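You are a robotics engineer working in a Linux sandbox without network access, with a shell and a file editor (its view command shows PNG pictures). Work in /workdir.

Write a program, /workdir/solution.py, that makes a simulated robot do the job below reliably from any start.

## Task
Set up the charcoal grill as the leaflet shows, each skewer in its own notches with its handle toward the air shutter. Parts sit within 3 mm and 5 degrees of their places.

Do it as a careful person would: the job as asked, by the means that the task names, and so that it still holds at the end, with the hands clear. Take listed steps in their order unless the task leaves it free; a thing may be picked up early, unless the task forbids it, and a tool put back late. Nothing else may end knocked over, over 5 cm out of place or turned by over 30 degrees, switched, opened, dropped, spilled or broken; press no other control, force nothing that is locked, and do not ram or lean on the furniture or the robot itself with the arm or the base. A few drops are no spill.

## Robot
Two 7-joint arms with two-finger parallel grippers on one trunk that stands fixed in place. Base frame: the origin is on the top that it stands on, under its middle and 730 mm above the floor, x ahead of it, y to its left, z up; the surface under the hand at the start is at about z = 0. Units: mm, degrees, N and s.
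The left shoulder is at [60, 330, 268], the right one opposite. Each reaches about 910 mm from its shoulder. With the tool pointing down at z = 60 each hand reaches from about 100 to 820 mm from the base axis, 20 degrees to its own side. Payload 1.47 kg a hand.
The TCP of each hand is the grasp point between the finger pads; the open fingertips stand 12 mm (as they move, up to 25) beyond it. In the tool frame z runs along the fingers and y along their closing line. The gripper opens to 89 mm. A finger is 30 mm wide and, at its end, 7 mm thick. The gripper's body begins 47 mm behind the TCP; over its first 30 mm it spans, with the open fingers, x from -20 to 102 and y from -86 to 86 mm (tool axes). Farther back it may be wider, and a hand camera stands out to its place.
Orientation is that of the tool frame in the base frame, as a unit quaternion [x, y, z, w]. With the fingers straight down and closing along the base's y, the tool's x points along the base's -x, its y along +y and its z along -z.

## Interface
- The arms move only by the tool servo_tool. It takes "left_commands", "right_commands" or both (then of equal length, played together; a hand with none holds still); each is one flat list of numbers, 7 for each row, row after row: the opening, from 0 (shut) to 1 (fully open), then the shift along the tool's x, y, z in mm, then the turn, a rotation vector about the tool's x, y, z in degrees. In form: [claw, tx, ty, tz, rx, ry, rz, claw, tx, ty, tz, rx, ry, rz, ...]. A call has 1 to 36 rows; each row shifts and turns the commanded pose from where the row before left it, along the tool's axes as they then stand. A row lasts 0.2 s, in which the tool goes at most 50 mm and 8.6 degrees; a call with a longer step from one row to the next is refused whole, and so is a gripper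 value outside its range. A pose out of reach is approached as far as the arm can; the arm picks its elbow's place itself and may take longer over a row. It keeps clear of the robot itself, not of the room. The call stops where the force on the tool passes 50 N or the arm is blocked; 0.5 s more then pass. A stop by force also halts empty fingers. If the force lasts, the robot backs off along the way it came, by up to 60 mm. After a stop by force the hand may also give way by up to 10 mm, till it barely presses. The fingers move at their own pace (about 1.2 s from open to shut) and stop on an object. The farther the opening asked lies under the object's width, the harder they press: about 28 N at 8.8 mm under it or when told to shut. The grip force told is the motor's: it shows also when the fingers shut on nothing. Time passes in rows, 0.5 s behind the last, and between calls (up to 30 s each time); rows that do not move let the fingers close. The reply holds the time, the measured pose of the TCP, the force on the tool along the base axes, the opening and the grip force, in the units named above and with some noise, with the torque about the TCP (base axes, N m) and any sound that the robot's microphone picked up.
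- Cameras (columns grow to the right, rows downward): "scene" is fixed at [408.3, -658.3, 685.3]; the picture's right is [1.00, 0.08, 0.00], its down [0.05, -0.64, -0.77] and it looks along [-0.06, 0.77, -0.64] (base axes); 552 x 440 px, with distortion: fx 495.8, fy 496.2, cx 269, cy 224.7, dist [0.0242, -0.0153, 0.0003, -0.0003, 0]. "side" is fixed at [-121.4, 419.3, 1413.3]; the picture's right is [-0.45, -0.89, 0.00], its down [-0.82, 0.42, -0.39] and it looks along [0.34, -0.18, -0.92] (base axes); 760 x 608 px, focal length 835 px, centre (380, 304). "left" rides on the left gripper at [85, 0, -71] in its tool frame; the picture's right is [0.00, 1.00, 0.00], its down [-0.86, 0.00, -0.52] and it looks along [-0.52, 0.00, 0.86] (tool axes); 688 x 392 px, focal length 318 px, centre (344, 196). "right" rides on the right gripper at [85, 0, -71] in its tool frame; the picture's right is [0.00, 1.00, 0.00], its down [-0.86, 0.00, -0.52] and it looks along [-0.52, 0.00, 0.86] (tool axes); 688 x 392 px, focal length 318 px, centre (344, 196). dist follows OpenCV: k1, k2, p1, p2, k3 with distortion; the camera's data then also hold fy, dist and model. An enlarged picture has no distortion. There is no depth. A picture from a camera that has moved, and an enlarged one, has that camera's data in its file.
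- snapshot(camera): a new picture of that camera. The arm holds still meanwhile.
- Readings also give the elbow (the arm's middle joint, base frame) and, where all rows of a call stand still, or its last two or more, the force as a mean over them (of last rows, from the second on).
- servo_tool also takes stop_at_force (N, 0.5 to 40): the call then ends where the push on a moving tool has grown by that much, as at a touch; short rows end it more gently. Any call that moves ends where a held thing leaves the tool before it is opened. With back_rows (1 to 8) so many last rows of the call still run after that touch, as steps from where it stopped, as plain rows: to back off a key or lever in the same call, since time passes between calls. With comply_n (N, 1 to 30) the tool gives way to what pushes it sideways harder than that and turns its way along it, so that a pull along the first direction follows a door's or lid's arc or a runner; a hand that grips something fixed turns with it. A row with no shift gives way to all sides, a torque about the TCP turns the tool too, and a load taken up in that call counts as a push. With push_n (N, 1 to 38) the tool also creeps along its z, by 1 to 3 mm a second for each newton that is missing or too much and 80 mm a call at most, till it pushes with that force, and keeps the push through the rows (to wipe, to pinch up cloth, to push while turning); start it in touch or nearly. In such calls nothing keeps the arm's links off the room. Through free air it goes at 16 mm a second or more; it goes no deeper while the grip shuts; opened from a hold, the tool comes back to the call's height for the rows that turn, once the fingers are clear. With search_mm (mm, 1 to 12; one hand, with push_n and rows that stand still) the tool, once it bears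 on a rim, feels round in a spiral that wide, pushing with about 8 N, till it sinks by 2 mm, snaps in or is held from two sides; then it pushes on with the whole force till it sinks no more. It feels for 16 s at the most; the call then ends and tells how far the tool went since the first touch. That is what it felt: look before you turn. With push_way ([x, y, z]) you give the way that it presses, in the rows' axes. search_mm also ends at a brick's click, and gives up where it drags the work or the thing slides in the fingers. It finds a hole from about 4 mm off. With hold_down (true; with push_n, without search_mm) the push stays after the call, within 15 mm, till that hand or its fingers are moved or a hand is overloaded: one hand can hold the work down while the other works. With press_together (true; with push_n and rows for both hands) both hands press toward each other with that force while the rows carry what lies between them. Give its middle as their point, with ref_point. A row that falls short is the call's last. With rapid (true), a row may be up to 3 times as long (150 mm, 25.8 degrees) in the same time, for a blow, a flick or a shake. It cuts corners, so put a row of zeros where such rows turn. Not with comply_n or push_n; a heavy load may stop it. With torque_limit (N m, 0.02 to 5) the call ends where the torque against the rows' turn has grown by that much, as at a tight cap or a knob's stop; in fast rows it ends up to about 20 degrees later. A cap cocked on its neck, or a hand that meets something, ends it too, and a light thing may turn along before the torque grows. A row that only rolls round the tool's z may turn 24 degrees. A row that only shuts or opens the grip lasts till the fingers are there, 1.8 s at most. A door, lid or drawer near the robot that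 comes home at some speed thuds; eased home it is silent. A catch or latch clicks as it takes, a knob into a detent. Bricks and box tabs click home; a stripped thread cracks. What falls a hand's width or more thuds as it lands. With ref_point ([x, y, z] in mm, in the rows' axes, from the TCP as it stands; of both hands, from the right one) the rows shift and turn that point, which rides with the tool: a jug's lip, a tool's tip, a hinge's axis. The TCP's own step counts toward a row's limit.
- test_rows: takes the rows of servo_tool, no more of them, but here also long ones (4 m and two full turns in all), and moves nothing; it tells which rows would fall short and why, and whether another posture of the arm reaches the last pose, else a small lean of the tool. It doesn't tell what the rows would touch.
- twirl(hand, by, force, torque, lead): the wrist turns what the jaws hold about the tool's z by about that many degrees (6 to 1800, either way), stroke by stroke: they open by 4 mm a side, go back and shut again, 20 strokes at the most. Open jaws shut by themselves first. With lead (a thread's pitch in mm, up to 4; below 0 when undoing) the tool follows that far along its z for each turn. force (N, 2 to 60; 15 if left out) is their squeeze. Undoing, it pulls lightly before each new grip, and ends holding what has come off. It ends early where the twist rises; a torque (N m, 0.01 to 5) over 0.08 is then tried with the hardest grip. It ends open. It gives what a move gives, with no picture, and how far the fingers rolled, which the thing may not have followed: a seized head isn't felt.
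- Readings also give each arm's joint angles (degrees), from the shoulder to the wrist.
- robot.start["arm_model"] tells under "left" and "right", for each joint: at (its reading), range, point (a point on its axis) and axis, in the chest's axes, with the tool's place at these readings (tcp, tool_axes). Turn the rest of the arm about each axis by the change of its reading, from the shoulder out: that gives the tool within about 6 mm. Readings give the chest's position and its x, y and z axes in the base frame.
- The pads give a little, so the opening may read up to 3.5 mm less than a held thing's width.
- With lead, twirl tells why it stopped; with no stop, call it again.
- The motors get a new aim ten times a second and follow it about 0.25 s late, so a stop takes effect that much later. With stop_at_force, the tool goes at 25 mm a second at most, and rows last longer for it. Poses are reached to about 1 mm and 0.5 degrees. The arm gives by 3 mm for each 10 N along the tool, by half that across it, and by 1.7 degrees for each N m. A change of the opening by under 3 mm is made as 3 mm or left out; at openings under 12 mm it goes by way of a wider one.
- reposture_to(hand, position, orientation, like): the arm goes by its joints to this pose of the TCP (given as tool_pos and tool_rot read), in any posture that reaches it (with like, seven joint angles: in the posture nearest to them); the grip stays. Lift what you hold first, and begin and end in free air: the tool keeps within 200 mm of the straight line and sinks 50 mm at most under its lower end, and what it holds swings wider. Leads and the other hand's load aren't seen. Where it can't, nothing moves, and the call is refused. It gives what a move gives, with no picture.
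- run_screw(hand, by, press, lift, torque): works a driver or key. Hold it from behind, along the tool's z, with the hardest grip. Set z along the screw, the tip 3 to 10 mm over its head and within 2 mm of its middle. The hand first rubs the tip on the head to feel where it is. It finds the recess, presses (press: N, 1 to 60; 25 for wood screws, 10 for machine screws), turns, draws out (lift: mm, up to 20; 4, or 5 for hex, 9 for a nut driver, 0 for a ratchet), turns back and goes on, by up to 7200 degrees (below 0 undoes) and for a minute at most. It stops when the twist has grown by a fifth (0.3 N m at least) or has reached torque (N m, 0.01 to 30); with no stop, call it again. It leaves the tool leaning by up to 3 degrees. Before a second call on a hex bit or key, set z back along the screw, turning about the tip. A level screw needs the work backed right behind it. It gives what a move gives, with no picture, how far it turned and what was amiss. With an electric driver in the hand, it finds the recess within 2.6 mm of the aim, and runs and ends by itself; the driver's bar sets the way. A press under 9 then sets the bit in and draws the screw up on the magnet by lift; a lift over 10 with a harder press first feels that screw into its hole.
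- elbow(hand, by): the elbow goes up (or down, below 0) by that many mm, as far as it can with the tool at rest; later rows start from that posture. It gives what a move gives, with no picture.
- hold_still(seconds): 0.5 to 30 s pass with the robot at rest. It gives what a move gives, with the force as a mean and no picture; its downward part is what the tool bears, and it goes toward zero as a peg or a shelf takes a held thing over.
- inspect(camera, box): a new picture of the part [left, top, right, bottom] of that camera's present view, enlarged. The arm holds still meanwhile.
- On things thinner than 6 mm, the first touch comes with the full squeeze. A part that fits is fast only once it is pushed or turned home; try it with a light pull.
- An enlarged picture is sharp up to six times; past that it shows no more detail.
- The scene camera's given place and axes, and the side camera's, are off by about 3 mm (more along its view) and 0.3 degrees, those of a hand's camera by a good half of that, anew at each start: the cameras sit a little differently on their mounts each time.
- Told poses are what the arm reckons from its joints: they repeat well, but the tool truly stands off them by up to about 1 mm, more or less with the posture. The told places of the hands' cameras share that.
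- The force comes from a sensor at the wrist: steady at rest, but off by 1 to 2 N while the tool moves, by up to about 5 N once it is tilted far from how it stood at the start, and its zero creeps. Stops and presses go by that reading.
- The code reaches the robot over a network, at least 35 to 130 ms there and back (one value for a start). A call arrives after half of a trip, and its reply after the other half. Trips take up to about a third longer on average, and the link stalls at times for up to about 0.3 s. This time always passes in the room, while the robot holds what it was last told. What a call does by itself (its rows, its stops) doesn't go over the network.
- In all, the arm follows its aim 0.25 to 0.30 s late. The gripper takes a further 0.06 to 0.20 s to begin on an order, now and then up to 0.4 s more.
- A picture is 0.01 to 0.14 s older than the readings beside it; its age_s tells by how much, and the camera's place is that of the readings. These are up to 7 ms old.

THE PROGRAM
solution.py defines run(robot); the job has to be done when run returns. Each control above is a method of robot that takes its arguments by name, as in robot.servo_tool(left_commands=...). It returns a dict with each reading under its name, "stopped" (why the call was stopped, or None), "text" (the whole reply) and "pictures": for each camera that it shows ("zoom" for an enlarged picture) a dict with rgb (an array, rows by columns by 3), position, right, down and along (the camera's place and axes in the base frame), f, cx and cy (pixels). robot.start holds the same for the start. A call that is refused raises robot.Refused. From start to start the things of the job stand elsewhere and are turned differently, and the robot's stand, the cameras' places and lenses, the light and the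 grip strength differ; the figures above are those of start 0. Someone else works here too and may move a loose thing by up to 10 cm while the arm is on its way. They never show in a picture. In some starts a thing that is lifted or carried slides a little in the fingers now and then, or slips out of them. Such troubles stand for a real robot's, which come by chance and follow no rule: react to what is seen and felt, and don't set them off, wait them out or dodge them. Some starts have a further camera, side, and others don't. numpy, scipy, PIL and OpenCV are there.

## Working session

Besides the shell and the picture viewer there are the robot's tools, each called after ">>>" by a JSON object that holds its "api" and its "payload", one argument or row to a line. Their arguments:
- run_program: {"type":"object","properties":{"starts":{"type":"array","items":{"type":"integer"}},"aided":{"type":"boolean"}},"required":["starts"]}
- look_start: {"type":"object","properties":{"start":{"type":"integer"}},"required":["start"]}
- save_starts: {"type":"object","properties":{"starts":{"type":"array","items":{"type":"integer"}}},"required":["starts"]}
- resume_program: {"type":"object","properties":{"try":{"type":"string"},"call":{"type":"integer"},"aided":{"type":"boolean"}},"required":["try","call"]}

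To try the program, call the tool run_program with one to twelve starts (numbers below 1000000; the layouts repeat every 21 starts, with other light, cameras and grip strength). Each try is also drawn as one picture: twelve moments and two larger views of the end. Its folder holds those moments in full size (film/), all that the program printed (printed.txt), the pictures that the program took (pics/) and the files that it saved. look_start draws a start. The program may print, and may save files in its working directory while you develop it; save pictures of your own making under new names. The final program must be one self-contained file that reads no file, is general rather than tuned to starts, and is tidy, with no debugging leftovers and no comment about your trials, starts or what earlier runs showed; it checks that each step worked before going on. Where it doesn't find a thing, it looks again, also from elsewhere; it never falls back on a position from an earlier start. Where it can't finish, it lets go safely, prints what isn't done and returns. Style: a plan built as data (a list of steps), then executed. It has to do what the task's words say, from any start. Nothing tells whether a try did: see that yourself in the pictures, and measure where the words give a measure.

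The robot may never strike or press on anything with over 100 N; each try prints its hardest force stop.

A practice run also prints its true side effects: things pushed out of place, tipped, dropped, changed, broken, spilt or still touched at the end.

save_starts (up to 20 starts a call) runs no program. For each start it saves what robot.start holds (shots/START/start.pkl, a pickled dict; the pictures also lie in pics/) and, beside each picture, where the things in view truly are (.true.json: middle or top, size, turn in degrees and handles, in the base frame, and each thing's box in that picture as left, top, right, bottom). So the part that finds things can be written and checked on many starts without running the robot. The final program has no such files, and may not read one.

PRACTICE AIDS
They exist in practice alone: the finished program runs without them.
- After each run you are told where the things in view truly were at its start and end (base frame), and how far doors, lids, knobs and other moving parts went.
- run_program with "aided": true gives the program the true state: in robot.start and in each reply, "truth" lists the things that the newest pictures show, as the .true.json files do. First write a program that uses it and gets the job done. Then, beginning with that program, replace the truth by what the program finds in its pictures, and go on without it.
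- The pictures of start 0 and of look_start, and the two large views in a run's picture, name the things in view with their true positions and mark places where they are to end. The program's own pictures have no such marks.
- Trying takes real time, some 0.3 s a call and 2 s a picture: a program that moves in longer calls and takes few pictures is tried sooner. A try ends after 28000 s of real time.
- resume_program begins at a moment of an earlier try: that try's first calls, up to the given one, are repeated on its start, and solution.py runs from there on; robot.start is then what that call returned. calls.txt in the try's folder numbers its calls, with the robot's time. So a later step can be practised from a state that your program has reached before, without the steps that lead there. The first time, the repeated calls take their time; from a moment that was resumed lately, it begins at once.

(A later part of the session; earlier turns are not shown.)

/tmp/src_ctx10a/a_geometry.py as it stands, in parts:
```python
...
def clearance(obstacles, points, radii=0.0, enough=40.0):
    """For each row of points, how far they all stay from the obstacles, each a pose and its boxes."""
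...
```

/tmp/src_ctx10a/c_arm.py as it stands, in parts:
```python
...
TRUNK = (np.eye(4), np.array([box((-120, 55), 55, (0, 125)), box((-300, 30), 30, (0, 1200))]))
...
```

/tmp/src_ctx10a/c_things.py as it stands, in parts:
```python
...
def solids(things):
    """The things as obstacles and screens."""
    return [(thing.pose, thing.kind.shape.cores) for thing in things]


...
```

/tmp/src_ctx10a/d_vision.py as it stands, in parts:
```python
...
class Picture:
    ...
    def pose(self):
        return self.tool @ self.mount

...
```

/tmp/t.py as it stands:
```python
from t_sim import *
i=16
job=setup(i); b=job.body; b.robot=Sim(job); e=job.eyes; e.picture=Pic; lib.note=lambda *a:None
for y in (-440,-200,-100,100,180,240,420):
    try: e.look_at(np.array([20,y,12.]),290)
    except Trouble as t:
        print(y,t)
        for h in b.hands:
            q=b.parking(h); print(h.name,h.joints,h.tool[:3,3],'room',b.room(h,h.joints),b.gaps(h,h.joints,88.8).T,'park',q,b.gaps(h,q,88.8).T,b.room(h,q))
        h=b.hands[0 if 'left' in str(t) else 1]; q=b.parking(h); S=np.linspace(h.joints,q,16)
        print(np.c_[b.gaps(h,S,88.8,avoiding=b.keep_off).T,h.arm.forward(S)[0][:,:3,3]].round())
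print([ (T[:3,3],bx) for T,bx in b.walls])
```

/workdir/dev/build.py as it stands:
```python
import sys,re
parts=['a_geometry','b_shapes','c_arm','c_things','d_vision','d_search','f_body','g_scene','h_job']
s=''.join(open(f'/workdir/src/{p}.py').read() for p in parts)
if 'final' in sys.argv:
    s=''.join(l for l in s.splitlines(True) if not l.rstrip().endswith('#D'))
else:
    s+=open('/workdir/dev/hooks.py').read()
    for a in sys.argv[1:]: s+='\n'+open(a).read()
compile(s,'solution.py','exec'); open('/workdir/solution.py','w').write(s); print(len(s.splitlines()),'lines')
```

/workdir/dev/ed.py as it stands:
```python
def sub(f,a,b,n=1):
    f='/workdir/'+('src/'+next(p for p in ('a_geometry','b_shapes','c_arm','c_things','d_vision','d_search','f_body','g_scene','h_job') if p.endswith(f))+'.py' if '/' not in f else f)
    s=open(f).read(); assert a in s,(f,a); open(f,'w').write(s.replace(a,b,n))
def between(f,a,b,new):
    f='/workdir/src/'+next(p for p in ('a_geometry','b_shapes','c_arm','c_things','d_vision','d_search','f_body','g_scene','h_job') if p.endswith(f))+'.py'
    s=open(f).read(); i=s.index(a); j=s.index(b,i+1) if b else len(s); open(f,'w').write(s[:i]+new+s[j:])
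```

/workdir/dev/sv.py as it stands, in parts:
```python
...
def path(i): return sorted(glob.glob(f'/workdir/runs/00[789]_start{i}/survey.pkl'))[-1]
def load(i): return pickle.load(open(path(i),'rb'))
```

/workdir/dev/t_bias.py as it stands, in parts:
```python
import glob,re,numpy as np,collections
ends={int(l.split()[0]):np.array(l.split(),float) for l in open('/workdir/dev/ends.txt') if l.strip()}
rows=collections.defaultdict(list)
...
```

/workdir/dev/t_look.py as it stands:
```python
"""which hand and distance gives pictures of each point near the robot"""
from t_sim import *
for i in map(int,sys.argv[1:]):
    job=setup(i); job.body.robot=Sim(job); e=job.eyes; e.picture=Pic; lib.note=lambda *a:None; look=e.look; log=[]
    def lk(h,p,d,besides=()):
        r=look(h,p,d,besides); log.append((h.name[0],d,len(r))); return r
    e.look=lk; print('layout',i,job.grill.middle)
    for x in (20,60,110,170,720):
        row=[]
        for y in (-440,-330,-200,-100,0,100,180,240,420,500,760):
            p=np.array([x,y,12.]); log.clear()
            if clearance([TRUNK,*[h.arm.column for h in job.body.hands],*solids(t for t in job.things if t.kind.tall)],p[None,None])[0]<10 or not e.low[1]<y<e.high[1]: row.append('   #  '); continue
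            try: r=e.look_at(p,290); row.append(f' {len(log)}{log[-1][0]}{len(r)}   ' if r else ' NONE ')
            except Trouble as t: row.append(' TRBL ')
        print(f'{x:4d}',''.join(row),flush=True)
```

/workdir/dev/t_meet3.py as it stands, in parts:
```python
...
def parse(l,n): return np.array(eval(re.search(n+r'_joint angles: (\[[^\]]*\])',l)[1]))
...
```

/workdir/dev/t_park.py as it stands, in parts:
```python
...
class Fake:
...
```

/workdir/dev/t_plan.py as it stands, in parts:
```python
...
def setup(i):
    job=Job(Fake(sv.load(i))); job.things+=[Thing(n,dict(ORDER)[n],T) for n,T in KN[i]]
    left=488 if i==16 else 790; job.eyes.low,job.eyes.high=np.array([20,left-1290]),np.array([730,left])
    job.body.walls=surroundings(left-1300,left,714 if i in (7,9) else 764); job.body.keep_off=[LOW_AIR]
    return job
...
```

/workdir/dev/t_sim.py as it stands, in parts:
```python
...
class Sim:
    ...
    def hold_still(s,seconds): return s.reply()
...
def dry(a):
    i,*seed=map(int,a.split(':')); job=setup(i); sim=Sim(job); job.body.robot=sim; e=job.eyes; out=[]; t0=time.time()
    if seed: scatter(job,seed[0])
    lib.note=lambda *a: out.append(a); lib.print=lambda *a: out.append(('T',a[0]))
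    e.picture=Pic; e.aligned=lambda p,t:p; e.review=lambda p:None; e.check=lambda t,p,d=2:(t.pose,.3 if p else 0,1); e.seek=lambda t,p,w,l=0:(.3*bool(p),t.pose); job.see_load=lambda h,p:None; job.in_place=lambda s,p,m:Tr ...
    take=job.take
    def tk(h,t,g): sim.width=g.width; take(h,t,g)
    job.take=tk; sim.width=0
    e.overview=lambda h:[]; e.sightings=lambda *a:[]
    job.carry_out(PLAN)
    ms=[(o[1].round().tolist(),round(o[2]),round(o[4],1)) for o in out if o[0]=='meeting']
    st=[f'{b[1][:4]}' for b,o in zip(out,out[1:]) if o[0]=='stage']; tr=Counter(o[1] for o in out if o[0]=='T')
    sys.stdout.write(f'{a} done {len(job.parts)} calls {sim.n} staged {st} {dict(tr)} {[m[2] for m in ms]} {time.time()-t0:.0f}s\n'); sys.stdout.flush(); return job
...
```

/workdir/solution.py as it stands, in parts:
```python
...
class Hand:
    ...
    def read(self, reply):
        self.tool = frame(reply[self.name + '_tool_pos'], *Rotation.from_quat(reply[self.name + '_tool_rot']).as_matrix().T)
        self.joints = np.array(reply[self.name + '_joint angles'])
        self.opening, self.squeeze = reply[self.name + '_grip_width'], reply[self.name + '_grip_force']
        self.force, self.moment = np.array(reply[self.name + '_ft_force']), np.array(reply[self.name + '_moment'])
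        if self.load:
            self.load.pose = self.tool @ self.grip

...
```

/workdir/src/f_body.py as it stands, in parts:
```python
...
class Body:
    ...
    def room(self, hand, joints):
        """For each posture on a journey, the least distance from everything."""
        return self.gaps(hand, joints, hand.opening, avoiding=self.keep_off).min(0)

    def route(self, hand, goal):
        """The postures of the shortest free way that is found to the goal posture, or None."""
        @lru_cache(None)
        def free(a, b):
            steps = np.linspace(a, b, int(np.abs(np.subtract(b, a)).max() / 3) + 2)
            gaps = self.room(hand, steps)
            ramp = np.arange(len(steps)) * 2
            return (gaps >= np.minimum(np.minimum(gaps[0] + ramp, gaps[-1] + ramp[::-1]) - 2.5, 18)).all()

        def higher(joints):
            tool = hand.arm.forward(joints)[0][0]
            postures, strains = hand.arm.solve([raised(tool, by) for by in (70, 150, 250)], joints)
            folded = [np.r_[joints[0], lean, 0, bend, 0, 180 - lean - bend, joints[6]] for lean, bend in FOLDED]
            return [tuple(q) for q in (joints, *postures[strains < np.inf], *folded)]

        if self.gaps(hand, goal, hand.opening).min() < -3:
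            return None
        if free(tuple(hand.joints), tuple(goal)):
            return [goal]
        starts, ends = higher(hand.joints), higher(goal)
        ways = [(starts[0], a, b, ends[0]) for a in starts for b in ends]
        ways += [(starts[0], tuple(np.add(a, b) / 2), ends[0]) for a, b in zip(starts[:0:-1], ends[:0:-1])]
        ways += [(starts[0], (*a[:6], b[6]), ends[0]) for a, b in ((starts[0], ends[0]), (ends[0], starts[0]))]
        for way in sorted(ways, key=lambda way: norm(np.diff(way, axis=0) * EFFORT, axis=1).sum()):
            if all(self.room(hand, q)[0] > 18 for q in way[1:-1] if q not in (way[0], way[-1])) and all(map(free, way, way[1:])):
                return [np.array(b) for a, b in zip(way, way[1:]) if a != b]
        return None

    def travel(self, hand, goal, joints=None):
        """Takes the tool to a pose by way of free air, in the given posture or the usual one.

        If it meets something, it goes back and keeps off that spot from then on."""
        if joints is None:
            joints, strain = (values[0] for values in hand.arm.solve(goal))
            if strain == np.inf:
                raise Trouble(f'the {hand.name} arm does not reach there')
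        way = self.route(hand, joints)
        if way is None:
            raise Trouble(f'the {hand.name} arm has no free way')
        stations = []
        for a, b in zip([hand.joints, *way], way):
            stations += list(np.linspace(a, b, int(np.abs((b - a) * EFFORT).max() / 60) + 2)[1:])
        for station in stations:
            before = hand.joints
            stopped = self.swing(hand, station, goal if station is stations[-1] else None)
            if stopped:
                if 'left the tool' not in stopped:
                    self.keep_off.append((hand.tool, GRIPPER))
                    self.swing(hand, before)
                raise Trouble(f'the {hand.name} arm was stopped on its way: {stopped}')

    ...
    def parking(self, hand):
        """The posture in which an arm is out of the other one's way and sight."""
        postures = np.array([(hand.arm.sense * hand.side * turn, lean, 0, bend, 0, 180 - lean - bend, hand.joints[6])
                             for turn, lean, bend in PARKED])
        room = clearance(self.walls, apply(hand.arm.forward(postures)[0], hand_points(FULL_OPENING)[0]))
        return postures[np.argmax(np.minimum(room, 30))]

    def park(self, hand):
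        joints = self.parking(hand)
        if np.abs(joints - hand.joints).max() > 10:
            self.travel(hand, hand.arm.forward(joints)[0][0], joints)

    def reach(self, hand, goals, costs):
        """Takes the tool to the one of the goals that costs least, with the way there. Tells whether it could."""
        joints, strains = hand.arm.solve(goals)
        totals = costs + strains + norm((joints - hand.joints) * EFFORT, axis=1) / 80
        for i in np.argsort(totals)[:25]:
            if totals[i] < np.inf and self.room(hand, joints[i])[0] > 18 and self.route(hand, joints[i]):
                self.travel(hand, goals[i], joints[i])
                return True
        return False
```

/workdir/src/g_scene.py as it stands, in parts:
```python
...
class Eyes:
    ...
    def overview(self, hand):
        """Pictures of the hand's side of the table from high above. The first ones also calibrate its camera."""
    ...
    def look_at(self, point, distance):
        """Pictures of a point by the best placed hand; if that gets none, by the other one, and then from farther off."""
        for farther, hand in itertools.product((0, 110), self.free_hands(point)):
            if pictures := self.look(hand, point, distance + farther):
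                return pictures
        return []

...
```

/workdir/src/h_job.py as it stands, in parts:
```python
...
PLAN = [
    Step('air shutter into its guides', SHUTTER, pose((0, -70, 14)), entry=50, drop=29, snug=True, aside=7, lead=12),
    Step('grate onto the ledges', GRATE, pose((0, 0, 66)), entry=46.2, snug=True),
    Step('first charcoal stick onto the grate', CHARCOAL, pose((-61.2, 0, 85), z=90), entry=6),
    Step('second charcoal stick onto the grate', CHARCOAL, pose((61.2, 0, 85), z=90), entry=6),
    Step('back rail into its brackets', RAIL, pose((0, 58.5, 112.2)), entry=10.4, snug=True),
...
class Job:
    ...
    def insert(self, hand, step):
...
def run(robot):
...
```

```bash
cd /workdir && cat > /tmp/e.py <<'EOF'
import sys; sys.path.insert(0,'/workdir/dev')
from ed import *
sub('body',"""        ways += [(starts[0], (*a[:6], b[6]), ends[0]) for a, b in ((starts[0], ends[0]), (ends[0], starts[0]))]
""","""        for a, b in itertools.permutations((starts[0], ends[0])):
            ways += [(starts[0], (*a[:6], b[6]), ends[0]), (starts[0], (b[0], *a[1:]), ends[0])]
""")
EOF
python3 /tmp/e.py; cat > dev/t_look2.py <<'EOF'
"""looks at random points near the robot and the walls: no pictures, or an arm that cannot park afterwards"""
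from t_sim import *
C=Counter()
for i in map(int,sys.argv[1:]):
    rng=np.random.default_rng(i); job=None; lib.note=lambda *a:None
    for n in range(14):
        if job is None: job=setup(i); b=job.body; b.robot=Sim(job); e=job.eyes; e.picture=Pic
        p=np.array([rng.uniform(20,170) if n%4 else rng.uniform(560,740),rng.uniform(e.low[1]+30,e.high[1]-30),12.])
        if clearance([TRUNK,*[h.arm.column for h in b.hands],*solids(t for t in job.things if t.kind.tall)],p[None,None])[0]<12: continue
        try:
            r=e.look_at(p,290); C['none' if not r else 'ok']+=1
            if not r: print(i,p,'none')
            for h in b.hands: b.park(h)
        except Trouble as t: C['stuck']+=1; print(i,p,t,[h.joints.round() for h in b.hands if h.name in str(t)],flush=True); job=None
print(C)
EOF
time (timeout 550 dev/py dev/t_look2.py 0 2 4 6 8 10 12 14 16 18 20 > /tmp/lA.txt 2>&1 & timeout 550 dev/py dev/t_look2.py 1 3 5 7 9 11 13 15 17 19 > /tmp/lB.txt 2>&1; wait); cat /tmp/lA.txt /tmp/lB.txt; dev/py /tmp/t.py | head -3
```

```text
8 [  56.2  -153.71   12.  ] the right arm has no free way [array([122., -57.,   0., 164.,  -8.,  77., -56.])]
8 [  47.71 -231.55   12.  ] the right arm has no free way [array([125., -64.,   0., 166.,  -4.,  86., -25.])]
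12 [  48.4  -249.47   12.  ] the right arm has no free way [array([111., -63.,   0., 166.,  -1.,  87.,  -9.])]
20 [ 38.26 172.81  12.  ] the left arm has no free way [array([129., -58.,   0., 165.,  -7.,  79., -49.])]
Counter({'ok': 122, 'stuck': 4})
1 [733.1  421.49  12.  ] none
7 [739.19 504.97  12.  ] none
17 [  21.04 -249.73   12.  ] the right arm has no free way [array([135., -62.,   0., 165.,  -2.,  86., -15.])]
Counter({'ok': 120, 'none': 2, 'stuck': 1})
100 the right arm has no free way
left [ -50.   -25.     0.   115.     0.    90.  -128.2] [279.97 592.22 386.61] room [40.] [[ 40.    40.   287.48]] park [ -50.   -25.     0.   115.     0.    90.  -128.2] [[ 40.    40.   287.48]] [40.]
right [126.71 -53.05   0.02 163.57  -9.58  70.8  -80.03] [ -41.62 -135.58  192.93] room [26.09] [[ 26.09  40.   287.48]] park [-120.     25.      0.     70.      0.     85.    -80.03] [[ 40.    40.   485.88]] [40.]
real	1m10.479s
user	2m15.817s
sys	0m0.961s
```

```bash
cd /workdir && cat > /tmp/e.py <<'EOF'
import sys; sys.path.insert(0,'/workdir/dev')
from ed import *
sub('body',"""    def route(self, hand, goal):
        \"\"\"The postures of the shortest free way that is found to the goal posture, or None.\"\"\"
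""","""    def route(self, hand, start, goal):
        \"\"\"The postures of the shortest free way that is found from one posture to another, or None.\"\"\"
""")
sub('body',"""        if free(tuple(hand.joints), tuple(goal)):
            return [goal]
        starts, ends = higher(hand.joints), higher(goal)
""","""        if free(tuple(start), tuple(goal)):
            return [goal]
        starts, ends = higher(start), higher(goal)
""")
sub('body',"        way = self.route(hand, joints)\n","        way = self.route(hand, hand.joints, joints)\n")
sub('body',"""        \"\"\"Takes the tool to the one of the goals that costs least, with the way there. Tells whether it could.\"\"\"
""","""        \"\"\"Takes the tool to the one of the goals that costs least, with the way there, and has a way out. Tells whether it could.\"\"\"
""")
sub('body',"""            if totals[i] < np.inf and self.room(hand, joints[i])[0] > 18 and self.route(hand, joints[i]):
""","""            if (totals[i] < np.inf and self.room(hand, joints[i])[0] > 18 and self.route(hand, hand.joints, joints[i])
                    and self.route(hand, joints[i], np.r_[self.parking(hand)[:6], joints[i, 6]])):
""")
EOF
python3 /tmp/e.py; time (timeout 550 dev/py dev/t_look2.py 0 2 4 6 8 10 12 14 16 18 20 > /tmp/lA.txt 2>&1 & timeout 550 dev/py dev/t_look2.py 1 3 5 7 9 11 13 15 17 19 > /tmp/lB.txt 2>&1; wait); cat /tmp/lA.txt /tmp/lB.txt; dev/py dev/t_look.py 16 2
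```

```text
Counter({'ok': 122})
1 [733.1  421.49  12.  ] none
7 [739.19 504.97  12.  ] none
Counter({'ok': 120, 'none': 2})
layout 16 [ 292.24 -177.11   41.16]
  20  1r2      #   2r2    2r2      #   2l2    2l2    2l2    1l2      #     #  
  60  1r2      #   2r2    1l2      #   1r2    2l2    2l2    3l2      #     #  
 110  1r2      #   1l2    1l2    1l2    1r2    1r2    1r2    1l2      #     #  
 170  1r2    1r2    1l2    1l2    1l2    1r2    1r2    1r2    1l2      #     #  
 720  1r2    1r2    1r2    3r2    3l2    3l2    3l2    3l2    1l2      #     #  
layout 2 [250.21 237.28  41.16]
  20  1r2      #   2r2    2r2      #   2l2    2l2    2l2    1l2    1l2    1l2   
  60  1r2      #   2r2    1l2      #   1r2    2l2    2l2    3l2    1l2    1l2   
 110  1r2      #   1l2    1l2    1l2    1r2    1r2    1r2    1l2    1l2    1l2   
 170  1r2    1r2    1l2    1l2    1l2    1r2      #     #   1l2    1l2    1l2   
 720  1r2    1r2    1r2    1r2    1l2    1l2    1l2    1l2    3l2    3l2    3l2   
real	1m42.627s
user	3m18.031s
sys	0m1.163s
```

```bash
cd /workdir && cat > /tmp/t.py <<'EOF'
from t_sim import *
for i in (0,2,7,16):
    job=Job(Fake(sv.load(i))); b=job.body; b.robot=Sim(job); e=job.eyes; e.picture=Pic; t0=time.time()
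    for h in b.hands: h.table_colour=0
    print(i,[[p.pose[:3,3].round().astype(int).tolist() for p in e.overview(h)] for h in b.hands],round(time.time()-t0,1))
EOF
dev/py /tmp/t.py; SRC=/tmp/src_ctx10a dev/py /tmp/t.py | head -1; time (timeout 520 dev/py dev/t_sim.py 0 2 4 6 8 10 12 14 16 18 20 > /tmp/lA.txt 2>&1 & timeout 520 dev/py dev/t_sim.py 1 3 5 7 9 11 13 15 17 19 > /tmp/lB.txt 2>&1; wait); cat /tmp/lA.txt /tmp/lB.txt | cut -c1-200
```

```text
0 [[[420, -60, 520], [420, 240, 520], [400, 530, 520], [240, 560, 520], [250, 130, 520]], [[420, 60, 520], [420, -240, 520], [400, -530, 520], [240, -560, 520], [250, -130, 520]]] 1.5
2 [[[420, -60, 520], [420, 240, 520], [400, 530, 520], [240, 560, 520], [250, 130, 520]], [[420, 60, 520], [420, -240, 520], [400, -530, 520], [240, -560, 520], [250, -130, 520]]] 1.5
7 [[[420, -60, 520], [420, 240, 520], [400, 530, 520], [240, 560, 520], [250, 130, 520]], [[420, 60, 520], [420, -240, 520], [400, -530, 520], [240, -560, 520], [250, -130, 520]]] 1.4
16 [[[420, -60, 520], [420, 240, 520], [400, 530, 520], [240, 560, 520], [250, 130, 520]], [[420, 60, 520], [420, -240, 520], [400, -530, 520], [240, -560, 520], [250, -130, 520]]] 1.1
0 [[[420, -60, 520], [420, 240, 520], [400, 530, 520], [240, 560, 520], [250, 130, 520]], [[420, 60, 520], [420, -240, 520], [400, -530, 520], [240, -560, 520], [250, -130, 520]]] 1.1
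0 done 0 calls 749 staged [] {'air shutter into its guides: the air shutter does not go in': 11} [] 70s
2 done 0 calls 702 staged ['air ', 'air '] {'air shutter into its guides: the air shutter does not go in': 9} [] 69s
4 done 0 calls 665 staged ['air '] {'air shutter into its guides: the air shutter does not go in': 10} [] 64s
6 done 0 calls 724 staged ['air ', 'air '] {'air shutter into its guides: the air shutter does not go in': 9} [] 75s
8 done 0 calls 685 staged ['air '] {'air shutter into its guides: the air shutter does not go in': 10} [] 70s
10 done 0 calls 702 staged ['air ', 'air '] {'air shutter into its guides: the air shutter does not go in': 10} [] 78s
12 done 0 calls 705 staged ['air '] {'air shutter into its guides: the air shutter does not go in': 10} [] 67s
1 done 0 calls 768 staged [] {'air shutter into its guides: the air shutter does not go in': 11} [] 72s
3 done 0 calls 744 staged [] {'air shutter into its guides: the air shutter does not go in': 11} [] 67s
5 done 0 calls 781 staged [] {'air shutter into its guides: the air shutter does not go in': 11} [] 77s
7 done 0 calls 836 staged [] {'air shutter into its guides: the air shutter does not go in': 11} [] 71s
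9 done 0 calls 748 staged ['air ', 'air '] {'air shutter into its guides: the air shutter does not go in': 9} [] 88s
11 done 0 calls 672 staged ['air '] {'air shutter into its guides: the air shutter does not go in': 9} [] 85s
real	8m40.016s
user	16m53.865s
sys	0m13.386s
```

```bash
cd /workdir && sed -i 's/job.into_guides=lambda \*a:True;/job.into_guides=job.lean=lambda *a:True;/' dev/t_sim.py && cat > /tmp/mk.py <<'EOF'
import pickle,base64,subprocess
st=pickle.load(open('/workdir/shots/2/start.pkl','rb'))
blob=base64.b64encode(pickle.dumps(st['arm_model'])).decode()
open('/tmp/tail.py','w').write(f'''
import base64
MODEL=pickle.loads(base64.b64decode("{blob}"))
_whole=_run
def _run(robot):
    class R:
        start={{**robot.hold_still(seconds=0.5),'arm_model':MODEL}}
        def __getattr__(s,n): return getattr(robot,n)
    del PLAN[1:]
    _whole(R())
''')
subprocess.run(['python3','/workdir/dev/build.py','/tmp/tail.py'])
EOF
python3 /tmp/mk.py; (timeout 900 dev/py dev/t_sim.py 0 3 7 9 12 16 20 > /tmp/lA.txt 2>&1 &) ; echo
```

```text
2182 lines
```

>>> {"api": "resume_program", "payload": {
  "try": "064_start191",
  "call": 159,
  "aided": true
}}

```text
start 191: the program ran to its end; ended at 1013 s after 329 calls; force stops 0; side effects: none; picture: runs/069_start191/film.png
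truly, at the start (base frame, mm): clay table grill middle [249.0, 237.0, 62.0], turned -77.0 degrees; iron fire grate middle [100.0, 587.0, 16.0], turned -48.0 degrees; air shutter middle [415.0, 130.0, 4.0], turned -174.0 degrees; notched rail middle [322.0, 566.0, 20.0], turned -81.0 degrees; charcoal stick middle [509.0, 122.0, 13.0], turned -62.0 degrees; notched rail middle [463.0, 461.0, 12.0], turned -83.0 degrees; charcoal stick middle [414.0, -90.0, 13.0], turned 72.0 degrees; chicken skewer middle [181.0, -155.0, 21.0], turned -118.0 degrees; pepper skewer middle [634.0, 15.0, 13.0], turned 148.0 degrees; meatball skewer middle [496.0, 217.0, 13.0], turned 92.0 degrees; shutter stand middle [445.0, 15.0, 20.0], turned -90.0 degrees; skewer plate middle [261.0, -76.0, 5.0], turned -98.0 degrees; leaflet middle [620.0, 526.0, 133.0], turned -90.0 degrees; rail holder middle [346.0, 570.0, 9.0], turned -81.0 degrees
truly, at the end (base frame, mm): clay table grill middle [249.0, 237.0, 62.0], turned -77.0 degrees; iron fire grate middle [100.0, 587.0, 16.0], turned -48.0 degrees; air shutter middle [173.0, 219.0, 60.0], turned -77.0 degrees; notched rail middle [322.0, 566.0, 20.0], turned -81.0 degrees; charcoal stick middle [509.0, 122.0, 13.0], turned -62.0 degrees; notched rail middle [463.0, 461.0, 12.0], turned -83.0 degrees; charcoal stick middle [414.0, -90.0, 13.0], turned 72.0 degrees; chicken skewer middle [181.0, -155.0, 21.0], turned -118.0 degrees; pepper skewer middle [634.0, 15.0, 13.0], turned 148.0 degrees; meatball skewer middle [496.0, 217.0, 13.0], turned 92.0 degrees; skewer plate middle [261.0, -76.0, 5.0], turned -98.0 degrees; shutter stand middle [445.0, 15.0, 20.0], turned -90.0 degrees
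air shutter into its guides: the air shutter or something beside it has been moved
air shutter into its guides: the right arm has no free way
The grill is set up.
```

```bash
cd /workdir && cp /tmp/final_v1.py solution.py; cat /tmp/lA.txt | cut -c1-200; grep -v "squeeze\|landed" runs/069_start191/log.txt | tail -70 | cut -c1-200
```

```text
0 done 9 calls 301 staged [] {} [] 25s
3 done 9 calls 296 staged [] {} [] 22s
7 done 9 calls 290 staged [] {} [] 24s
9 done 9 calls 278 staged [] {} [] 23s
12 done 9 calls 312 staged ['air '] {} [] 26s
16 done 9 calls 296 staged ['chic', 'meat'] {} [] 22s
20 done 9 calls 341 staged ['air ', 'pepp'] {} [] 31s
[51 404s] table -412.0 888.0 766.0
[51 404s] seen grill [252.6 237.5   0.4] -77.0 up [-0.  0.  1.] 0.26
[51 404s] seen leaflet [524.4 526.5   5.1] -90.2 up [-0.    0.87  0.5 ] 0.36
[51 404s] seen rail holder [346.  570.1  -0.3] 98.8 up [-0.  0.  1.] 0.26
[51 404s] seen shutter stand [444.3  14.7   0.4] -90.5 up [-0.  0.  1.] 0.38
[51 404s] seen plate [260.4 -76.6   0.7] -98.2 up [-0. -0.  1.] 0.42
[51 404s] seen grate [100.  587.4   1.6] 132.5 up [0. 0. 1.] 0.3
[51 404s] seen pepper skewer [626.6   3.2  16. ] 146.8 up [0.   0.02 1.  ] 0.28
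[51 404s] seen chicken skewer [ 192.7 -161.8   22.9] -117.9 up [ 0.   -0.01  1.  ] 0.26
[51 404s] seen meatball skewer [480.9 216.   14.1] 91.5 up [-0.   -0.01  1.  ] 0.31
[51 404s] seen rail [464.6 464.4  -3.2] -82.5 up [0.   0.03 1.  ] 0.24
[51 404s] seen rail [321.5 569.4   5.1] -81.2 up [ 0. -0.  1.] 0.23
[51 404s] seen charcoal stick [414.1 -90.6  15.1] 162.3 up [0. 0. 1.] 0.33
[51 404s] seen charcoal stick [508.1 121.7  13.1] -151.8 up [-0.  0.  1.] 0.31
[51 404s] seen air shutter [143.  208.8   2.3] -94.3 up [-0.    0.95  0.3 ] 0.25
[64 456s] seen grill [253.2 237.    0.2] -77.1 up [-0.  0.  1.] 0.25
[78 486s] seen air shutter [142.3 209.4   1.6] -93.5 up [0.01 0.95 0.3 ] 0.3
[78 486s] drag [-27.6  -41.69   0.  ] left 154 2.3 19
[90 518s] from above [0. 0. 0. 0. 0. 0.]
[94 527s] before grasp [ 0.79  0.33 -0.85  0.06 -0.04 -0.61] 0.35
[100 542s] slid [ 23.25  41.88 -10.09   0.09  -0.1    0.06] [ 0.5 -0.1  0.7]
[108 555s] seen grill [253.7 236.7   0.7] -77.0 up [-0.  0.  1.] 0.26
[119 577s] seen air shutter [135.8 190.3   2.4] -101.8 up [-0.01  0.96  0.29] 0.41
[119 577s] choose air shutter left 0 0 cost inf pick [16.  15.8] put [0.7 0.7]
[119 577s] stage left 83 [ 501.89 -250.      1.4 ] 29.25
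[124 590s] from above [ 0.59 -0.25  0.79  0.02 -0.08 -0.03]
[124 590s] TROUBLE the air shutter or something beside it has been moved
[130 599s] seen grill [251.6 236.6   0.2] -76.9 up [-0.   -0.01  1.  ] 0.22
[144 626s] seen air shutter [134.9 190.4   2.1] -101.3 up [0.01 0.96 0.29] 0.43
[144 626s] drag [ -4.91 -24.51  -0.  ] left 154 2.16 24
[156 662s] from above [-0.  0.  0.  0.  0.  0.]
[160 671s] before grasp [-0.34  0.03 -0.56 -0.28 -0.09  0.08] 0.33
[164 682s] slid [18.88 12.67 -7.92  0.11  0.19 -0.03] [0.1 0.3 1.4]
[172 697s] seen grill [253.  236.6   0.6] -77.0 up [-0.  0.  1.] 0.28
[172 697s] seen air shutter [131.8 183.9  -2.6] -103.8 up [0.   0.95 0.31] 0.43
[186 726s] seen air shutter [133.5 184.9   1.9] -103.2 up [0.01 0.96 0.3 ] 0.45
[186 726s] choose air shutter left 0 0 cost inf pick [14.3 14.1] put [0.7 0.7]
[186 726s] stage right 83 [ 558.   -153.89    1.4 ] 27.56
[186 726s] TROUBLE the right arm has no free way
[200 760s] seen grill [253.  236.7   0.3] -76.9 up [-0.  0.  1.] 0.24
[214 790s] seen air shutter [133.5 184.9   1.8] -103.2 up [0.02 0.96 0.3 ] 0.44
[214 790s] choose air shutter left 0 0 cost inf pick [15.4 16.2] put [1.4 1.4]
[214 790s] stage left 83 [ 478.   -230.11    1.4 ] 30.53
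[225 814s] from above [ 0.24  0.38  0.01  0.24 -0.44 -0.18]
[229 823s] before grasp [ 0.09 -0.09 -1.08 -0.51 -0.08 -0.27] 0.17
[233 829s] at grasp [ 0.44 -1.2   0.32  0.02 -0.15  0.11] [-0.1 -0.5  0.3]
[239 837s] in hand [0.09 0.67 0.03] [0.41 0.18 0.35] 0.14 0 [ 0.1 -0.6 -1.3]
[247 860s] laid [-0.95  1.56 -0.02  0.56  0.36  0.08]
[258 878s] seen grill [252.1 236.7   0.3] -77.0 up [ 0. -0.  1.] 0.26
[271 903s] seen air shutter [ 480.6 -232.1    1.9] 153.8 up [0.   0.96 0.29] 0.46
[271 903s] choose air shutter left 0 0 cost 1.7 pick [0.3 1.1] put [1.4 1.4]
[283 928s] from above [ 0.79  0.37 -0.98 -0.23 -0.14 -0.01]
[287 938s] before grasp [-0.3   0.8  -0.82 -0.29 -0.06 -0.18] 0.23
[290 942s] at grasp [-0.18  0.08  0.75 -0.16  0.08 -0.31] [ 0.3 -0.5 -0.2]
[296 950s] in hand [0.65 0.77 0.05] [-0.24  0.56  0.12] 0.19 0 [ 0.  -0.2 -1.5]
[301 961s] in hand [0.61 0.81 0.02] [-0.24  0.56  0.12] 0.31 0 [ 0.1 -0.4 -1.2]
[301 961s] grill [-0.22  0.23  0.08 -0.01 -0.   -0.02] 0.26
[304 967s] in hand [ 0.56  0.85 -0.11] [-0.24  0.56  0.12] 0.3 0 [ 0.  -0.5 -1.3]
[304 967s] grill [-0.12  0.44  0.47 -0.05  0.    0.03] 0.26
[305 968s] entry [ 0.12 -0.03 -0.39 -0.05 -0.02  0.23] [-0.1 -0.5 -1.4] [ 0.07 -0.06 -0.08]
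[306 970s] touched True [ 0.58  0.98  0.04  0.87 -0.03 -0.15] [-0.2 -0.5 -1.2] [ 0.05 -0.04 -0.07]
[307 971s] leant [ 0.15  1.13  0.48  1.51  0.11 -0.23] [-1.  -0.8 -1.5] [ 0.05  0.06 -0.12]
[308 976s] lowered [ 0.44  1.78 -1.92  1.47  0.13  0.1 ] [-0.8  0.4 -0.6] [ 0.11  0.04 -0.1 ]
[328 1013s] PLACED air shutter into its guides [-0.05 -0.01  0.38  1.12 -0.01 -0.18] 0.22 True
[328 1013s] cpu 134.28
```

```bash
cd /workdir && python3 dev/build.py final && wc -l solution.py && grep -nE "note\(|trace|DEBUG|#D|open\(|pickle|truth" solution.py | head -20; python3 -c "import ast;ast.parse(open('solution.py').read());print('ok')"; cp solution.py /tmp/final_v2.py
```

```text
2111 lines
2111 solution.py
754:    def traces(reach, most):
759:        found = traces(3 * doubt * scale, 60 + 400 // max(len(pictures), 1))
767:        found = traces(2.0, 2000)
ok
```

```bash
cd /workdir && echo '--- files' && ls -l --time-style=full-iso /tmp/final_v1.py /tmp/final_v2.py solution.py src/ && md5sum /tmp/final_v1.py /tmp/final_v2.py solution.py && echo '--- last runs' && ls -ld --time-style=full-iso runs/06[3-9]* runs/07* 2>/dev/null; echo '--- contents'; for d in $(ls -d runs/064* | head -1) runs/06[5-9]*; do echo "$d: $(ls $d | tr '\n' ' ')"; done; echo '--- printed in run 064'; for d in runs/064*; do echo "$d: $(tail -n 2 $d/printed.txt 2>/dev/null | tr '\n' '|' | cut -c1-260)"; done
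```

```text
--- files
-rw-r--r-- 1 agent agent 112743 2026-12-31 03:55:02.463614223 +0000 /tmp/final_v1.py
-rw-r--r-- 1 agent agent 113651 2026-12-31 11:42:42.141507834 +0000 /tmp/final_v2.py
-rw-r--r-- 1 agent agent 113651 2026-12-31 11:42:41.981841590 +0000 solution.py

src/:
total 132
-rw-r--r-- 1 agent agent  4386 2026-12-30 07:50:14.948331290 +0000 a_geometry.py
-rw-r--r-- 1 agent agent  6248 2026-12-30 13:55:30.796213644 +0000 b_shapes.py
-rw-r--r-- 1 agent agent  7074 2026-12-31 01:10:52.647998501 +0000 c_arm.py
-rw-r--r-- 1 agent agent 12256 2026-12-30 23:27:34.352622087 +0000 c_things.py
-rw-r--r-- 1 agent agent 17178 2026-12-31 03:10:01.165573995 +0000 d_search.py
-rw-r--r-- 1 agent agent 12342 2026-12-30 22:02:46.880352806 +0000 d_vision.py
-rw-r--r-- 1 agent agent 12960 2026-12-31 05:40:36.181870108 +0000 f_body.py
-rw-r--r-- 1 agent agent 11161 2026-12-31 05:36:52.396851584 +0000 g_scene.py
-rw-r--r-- 1 agent agent 32471 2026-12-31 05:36:52.397028215 +0000 h_job.py
cb6bcb1167a90e73d8a8c4b41d664467  /tmp/final_v1.py
e7815f033e28565b37509ab5664f2a64  /tmp/final_v2.py
e7815f033e28565b37509ab5664f2a64  solution.py
--- last runs
drwxr-xr-x 4 agent agent 4096 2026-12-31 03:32:39.335098349 +0000 runs/063_start172
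drwxr-xr-x 4 agent agent 4096 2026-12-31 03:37:04.671109541 +0000 runs/063_start173
drwxr-xr-x 4 agent agent 4096 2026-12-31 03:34:15.891102422 +0000 runs/063_start174
drwxr-xr-x 4 agent agent 4096 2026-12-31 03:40:53.899119209 +0000 runs/063_start175
drwxr-xr-x 4 agent agent 4096 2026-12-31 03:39:40.443116111 +0000 runs/063_start176
drwxr-xr-x 4 agent agent 4096 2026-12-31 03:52:42.411149093 +0000 runs/063_start177
drwxr-xr-x 4 agent agent 4096 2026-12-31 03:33:49.871101324 +0000 runs/063_start178
drwxr-xr-x 4 agent agent 4096 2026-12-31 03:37:28.299110537 +0000 runs/063_start179
drwxr-xr-x 4 agent agent 4096 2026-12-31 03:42:40.367123700 +0000 runs/063_start180
drwxr-xr-x 4 agent agent 4096 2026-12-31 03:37:39.371111004 +0000 runs/063_start181
drwxr-xr-x 4 agent agent 4096 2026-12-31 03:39:46.503116366 +0000 runs/063_start182
drwxr-xr-x 4 agent agent 4096 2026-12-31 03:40:30.051118203 +0000 runs/063_start183
drwxr-xr-x 4 agent agent 4096 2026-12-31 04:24:55.607230632 +0000 runs/064_start184
drwxr-xr-x 4 agent agent 4096 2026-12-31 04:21:20.819221572 +0000 runs/064_start185
drwxr-xr-x 4 agent agent 4096 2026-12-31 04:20:55.819220518 +0000 runs/064_start186
drwxr-xr-x 4 agent agent 4096 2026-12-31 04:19:36.663217179 +0000 runs/064_start187
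drwxr-xr-x 4 agent agent 4096 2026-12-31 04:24:15.971228960 +0000 runs/064_start188
drwxr-xr-x 4 agent agent 4096 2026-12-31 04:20:29.983219428 +0000 runs/064_start189
drwxr-xr-x 4 agent agent 4096 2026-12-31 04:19:33.315217038 +0000 runs/064_start190
drwxr-xr-x 4 agent agent 4096 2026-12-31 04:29:43.839242789 +0000 runs/064_start191
drwxr-xr-x 4 agent agent 4096 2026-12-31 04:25:35.743232325 +0000 runs/064_start192
drwxr-xr-x 4 agent agent 4096 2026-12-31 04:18:55.515215444 +0000 runs/064_start193
drwxr-xr-x 4 agent agent 4096 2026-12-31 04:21:19.375221512 +0000 runs/064_start194
drwxr-xr-x 4 agent agent 4096 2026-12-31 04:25:48.779232875 +0000 runs/064_start195
drwxr-xr-x 4 agent agent 4096 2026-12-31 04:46:40.563285673 +0000 runs/065_start193
drwxr-xr-x 3 agent agent 4096 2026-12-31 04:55:08.315307089 +0000 runs/066_start193
drwxr-xr-x 4 agent agent 4096 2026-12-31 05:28:04.363390435 +0000 runs/067_start191
drwxr-xr-x 4 agent agent 4096 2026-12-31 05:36:14.103411092 +0000 runs/068_start193
drwxr-xr-x 4 agent agent 4096 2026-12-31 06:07:38.403490568 +0000 runs/069_start191
--- contents
runs/064_start184: calls.txt film film.png pics printed.txt solution.py 
runs/065_start193: calls.txt film film.png pics printed.txt solution.py 
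runs/066_start193: calls.txt film film.png printed.txt solution.py 
runs/067_start191: calls.txt film film.png kept.pkl landed.pkl log.txt pics printed.txt replies.txt solution.py 
runs/068_start193: calls.txt film film.png pics printed.txt solution.py 
runs/069_start191: calls.txt film film.png kept.pkl landed.pkl log.txt pics printed.txt replies.txt solution.py 
--- printed in run 064
runs/064_start184: second charcoal stick onto the grate: the charcoal stick slipped out of the fingers|The grill is set up.|
runs/064_start185: second charcoal stick onto the grate: the charcoal stick has slid in the fingers|The grill is set up.|
runs/064_start186: chicken skewer into the left notches: the chicken skewer slipped out of the fingers|The grill is set up.|
runs/064_start187: The grill is set up.|
runs/064_start188: meatball skewer into the right notches: the meatball skewer is not in its place|The grill is set up.|
runs/064_start189: grate onto the ledges: the grate has been moved|The grill is set up.|
runs/064_start190: pepper skewer into the middle notches: the left arm has no free way|The grill is set up.|
runs/064_start191: air shutter into its guides: no hand can get at the air shutter|Not done: air shutter into its guides; grate onto the ledges; first charcoal stick onto the grate; second charcoal stick onto the grate; back rail into its brackets; front rail into its brackets; 
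runs/064_start192: pepper skewer into the middle notches: the pepper skewer is not in its place|The grill is set up.|
runs/064_start193: The grill is set up.|
runs/064_start194: meatball skewer into the right notches: the meatball skewer slipped out of the fingers|The grill is set up.|
runs/064_start195: pepper skewer into the middle notches: the pepper skewer is not in its place|The grill is set up.|
```

```bash
cd /workdir && cp /tmp/final_v2.py dev/solution_untried_fixes.py && cp runs/064_start184/solution.py solution.py && md5sum solution.py /tmp/final_v1.py runs/064_start195/solution.py && for d in runs/06[5-9]*; do echo "== $d: $(wc -l < $d/solution.py) lines, $(wc -l < $d/calls.txt) calls"; head -n 2 $d/calls.txt | cut -c1-160; grep -n -i -m2 -E "resum|repeat" $d/calls.txt $d/printed.txt | cut -c1-200; done
```

```text
cb6bcb1167a90e73d8a8c4b41d664467  solution.py
cb6bcb1167a90e73d8a8c4b41d664467  /tmp/final_v1.py
cb6bcb1167a90e73d8a8c4b41d664467  runs/064_start195/solution.py
== runs/065_start193: 15 lines, 589 calls
1 1.2 s reposture_to
2 3.8 s reposture_to
== runs/066_start193: 12 lines, 935 calls
1 1.2 s reposture_to
2 3.8 s reposture_to
== runs/067_start191: 2159 lines, 620 calls
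1 2.2 s reposture_to
2 4.9 s reposture_to
== runs/068_start193: 20 lines, 750 calls
1 1.2 s reposture_to
2 3.8 s reposture_to
== runs/069_start191: 2182 lines, 488 calls
1 2.2 s reposture_to
2 4.9 s reposture_to
```

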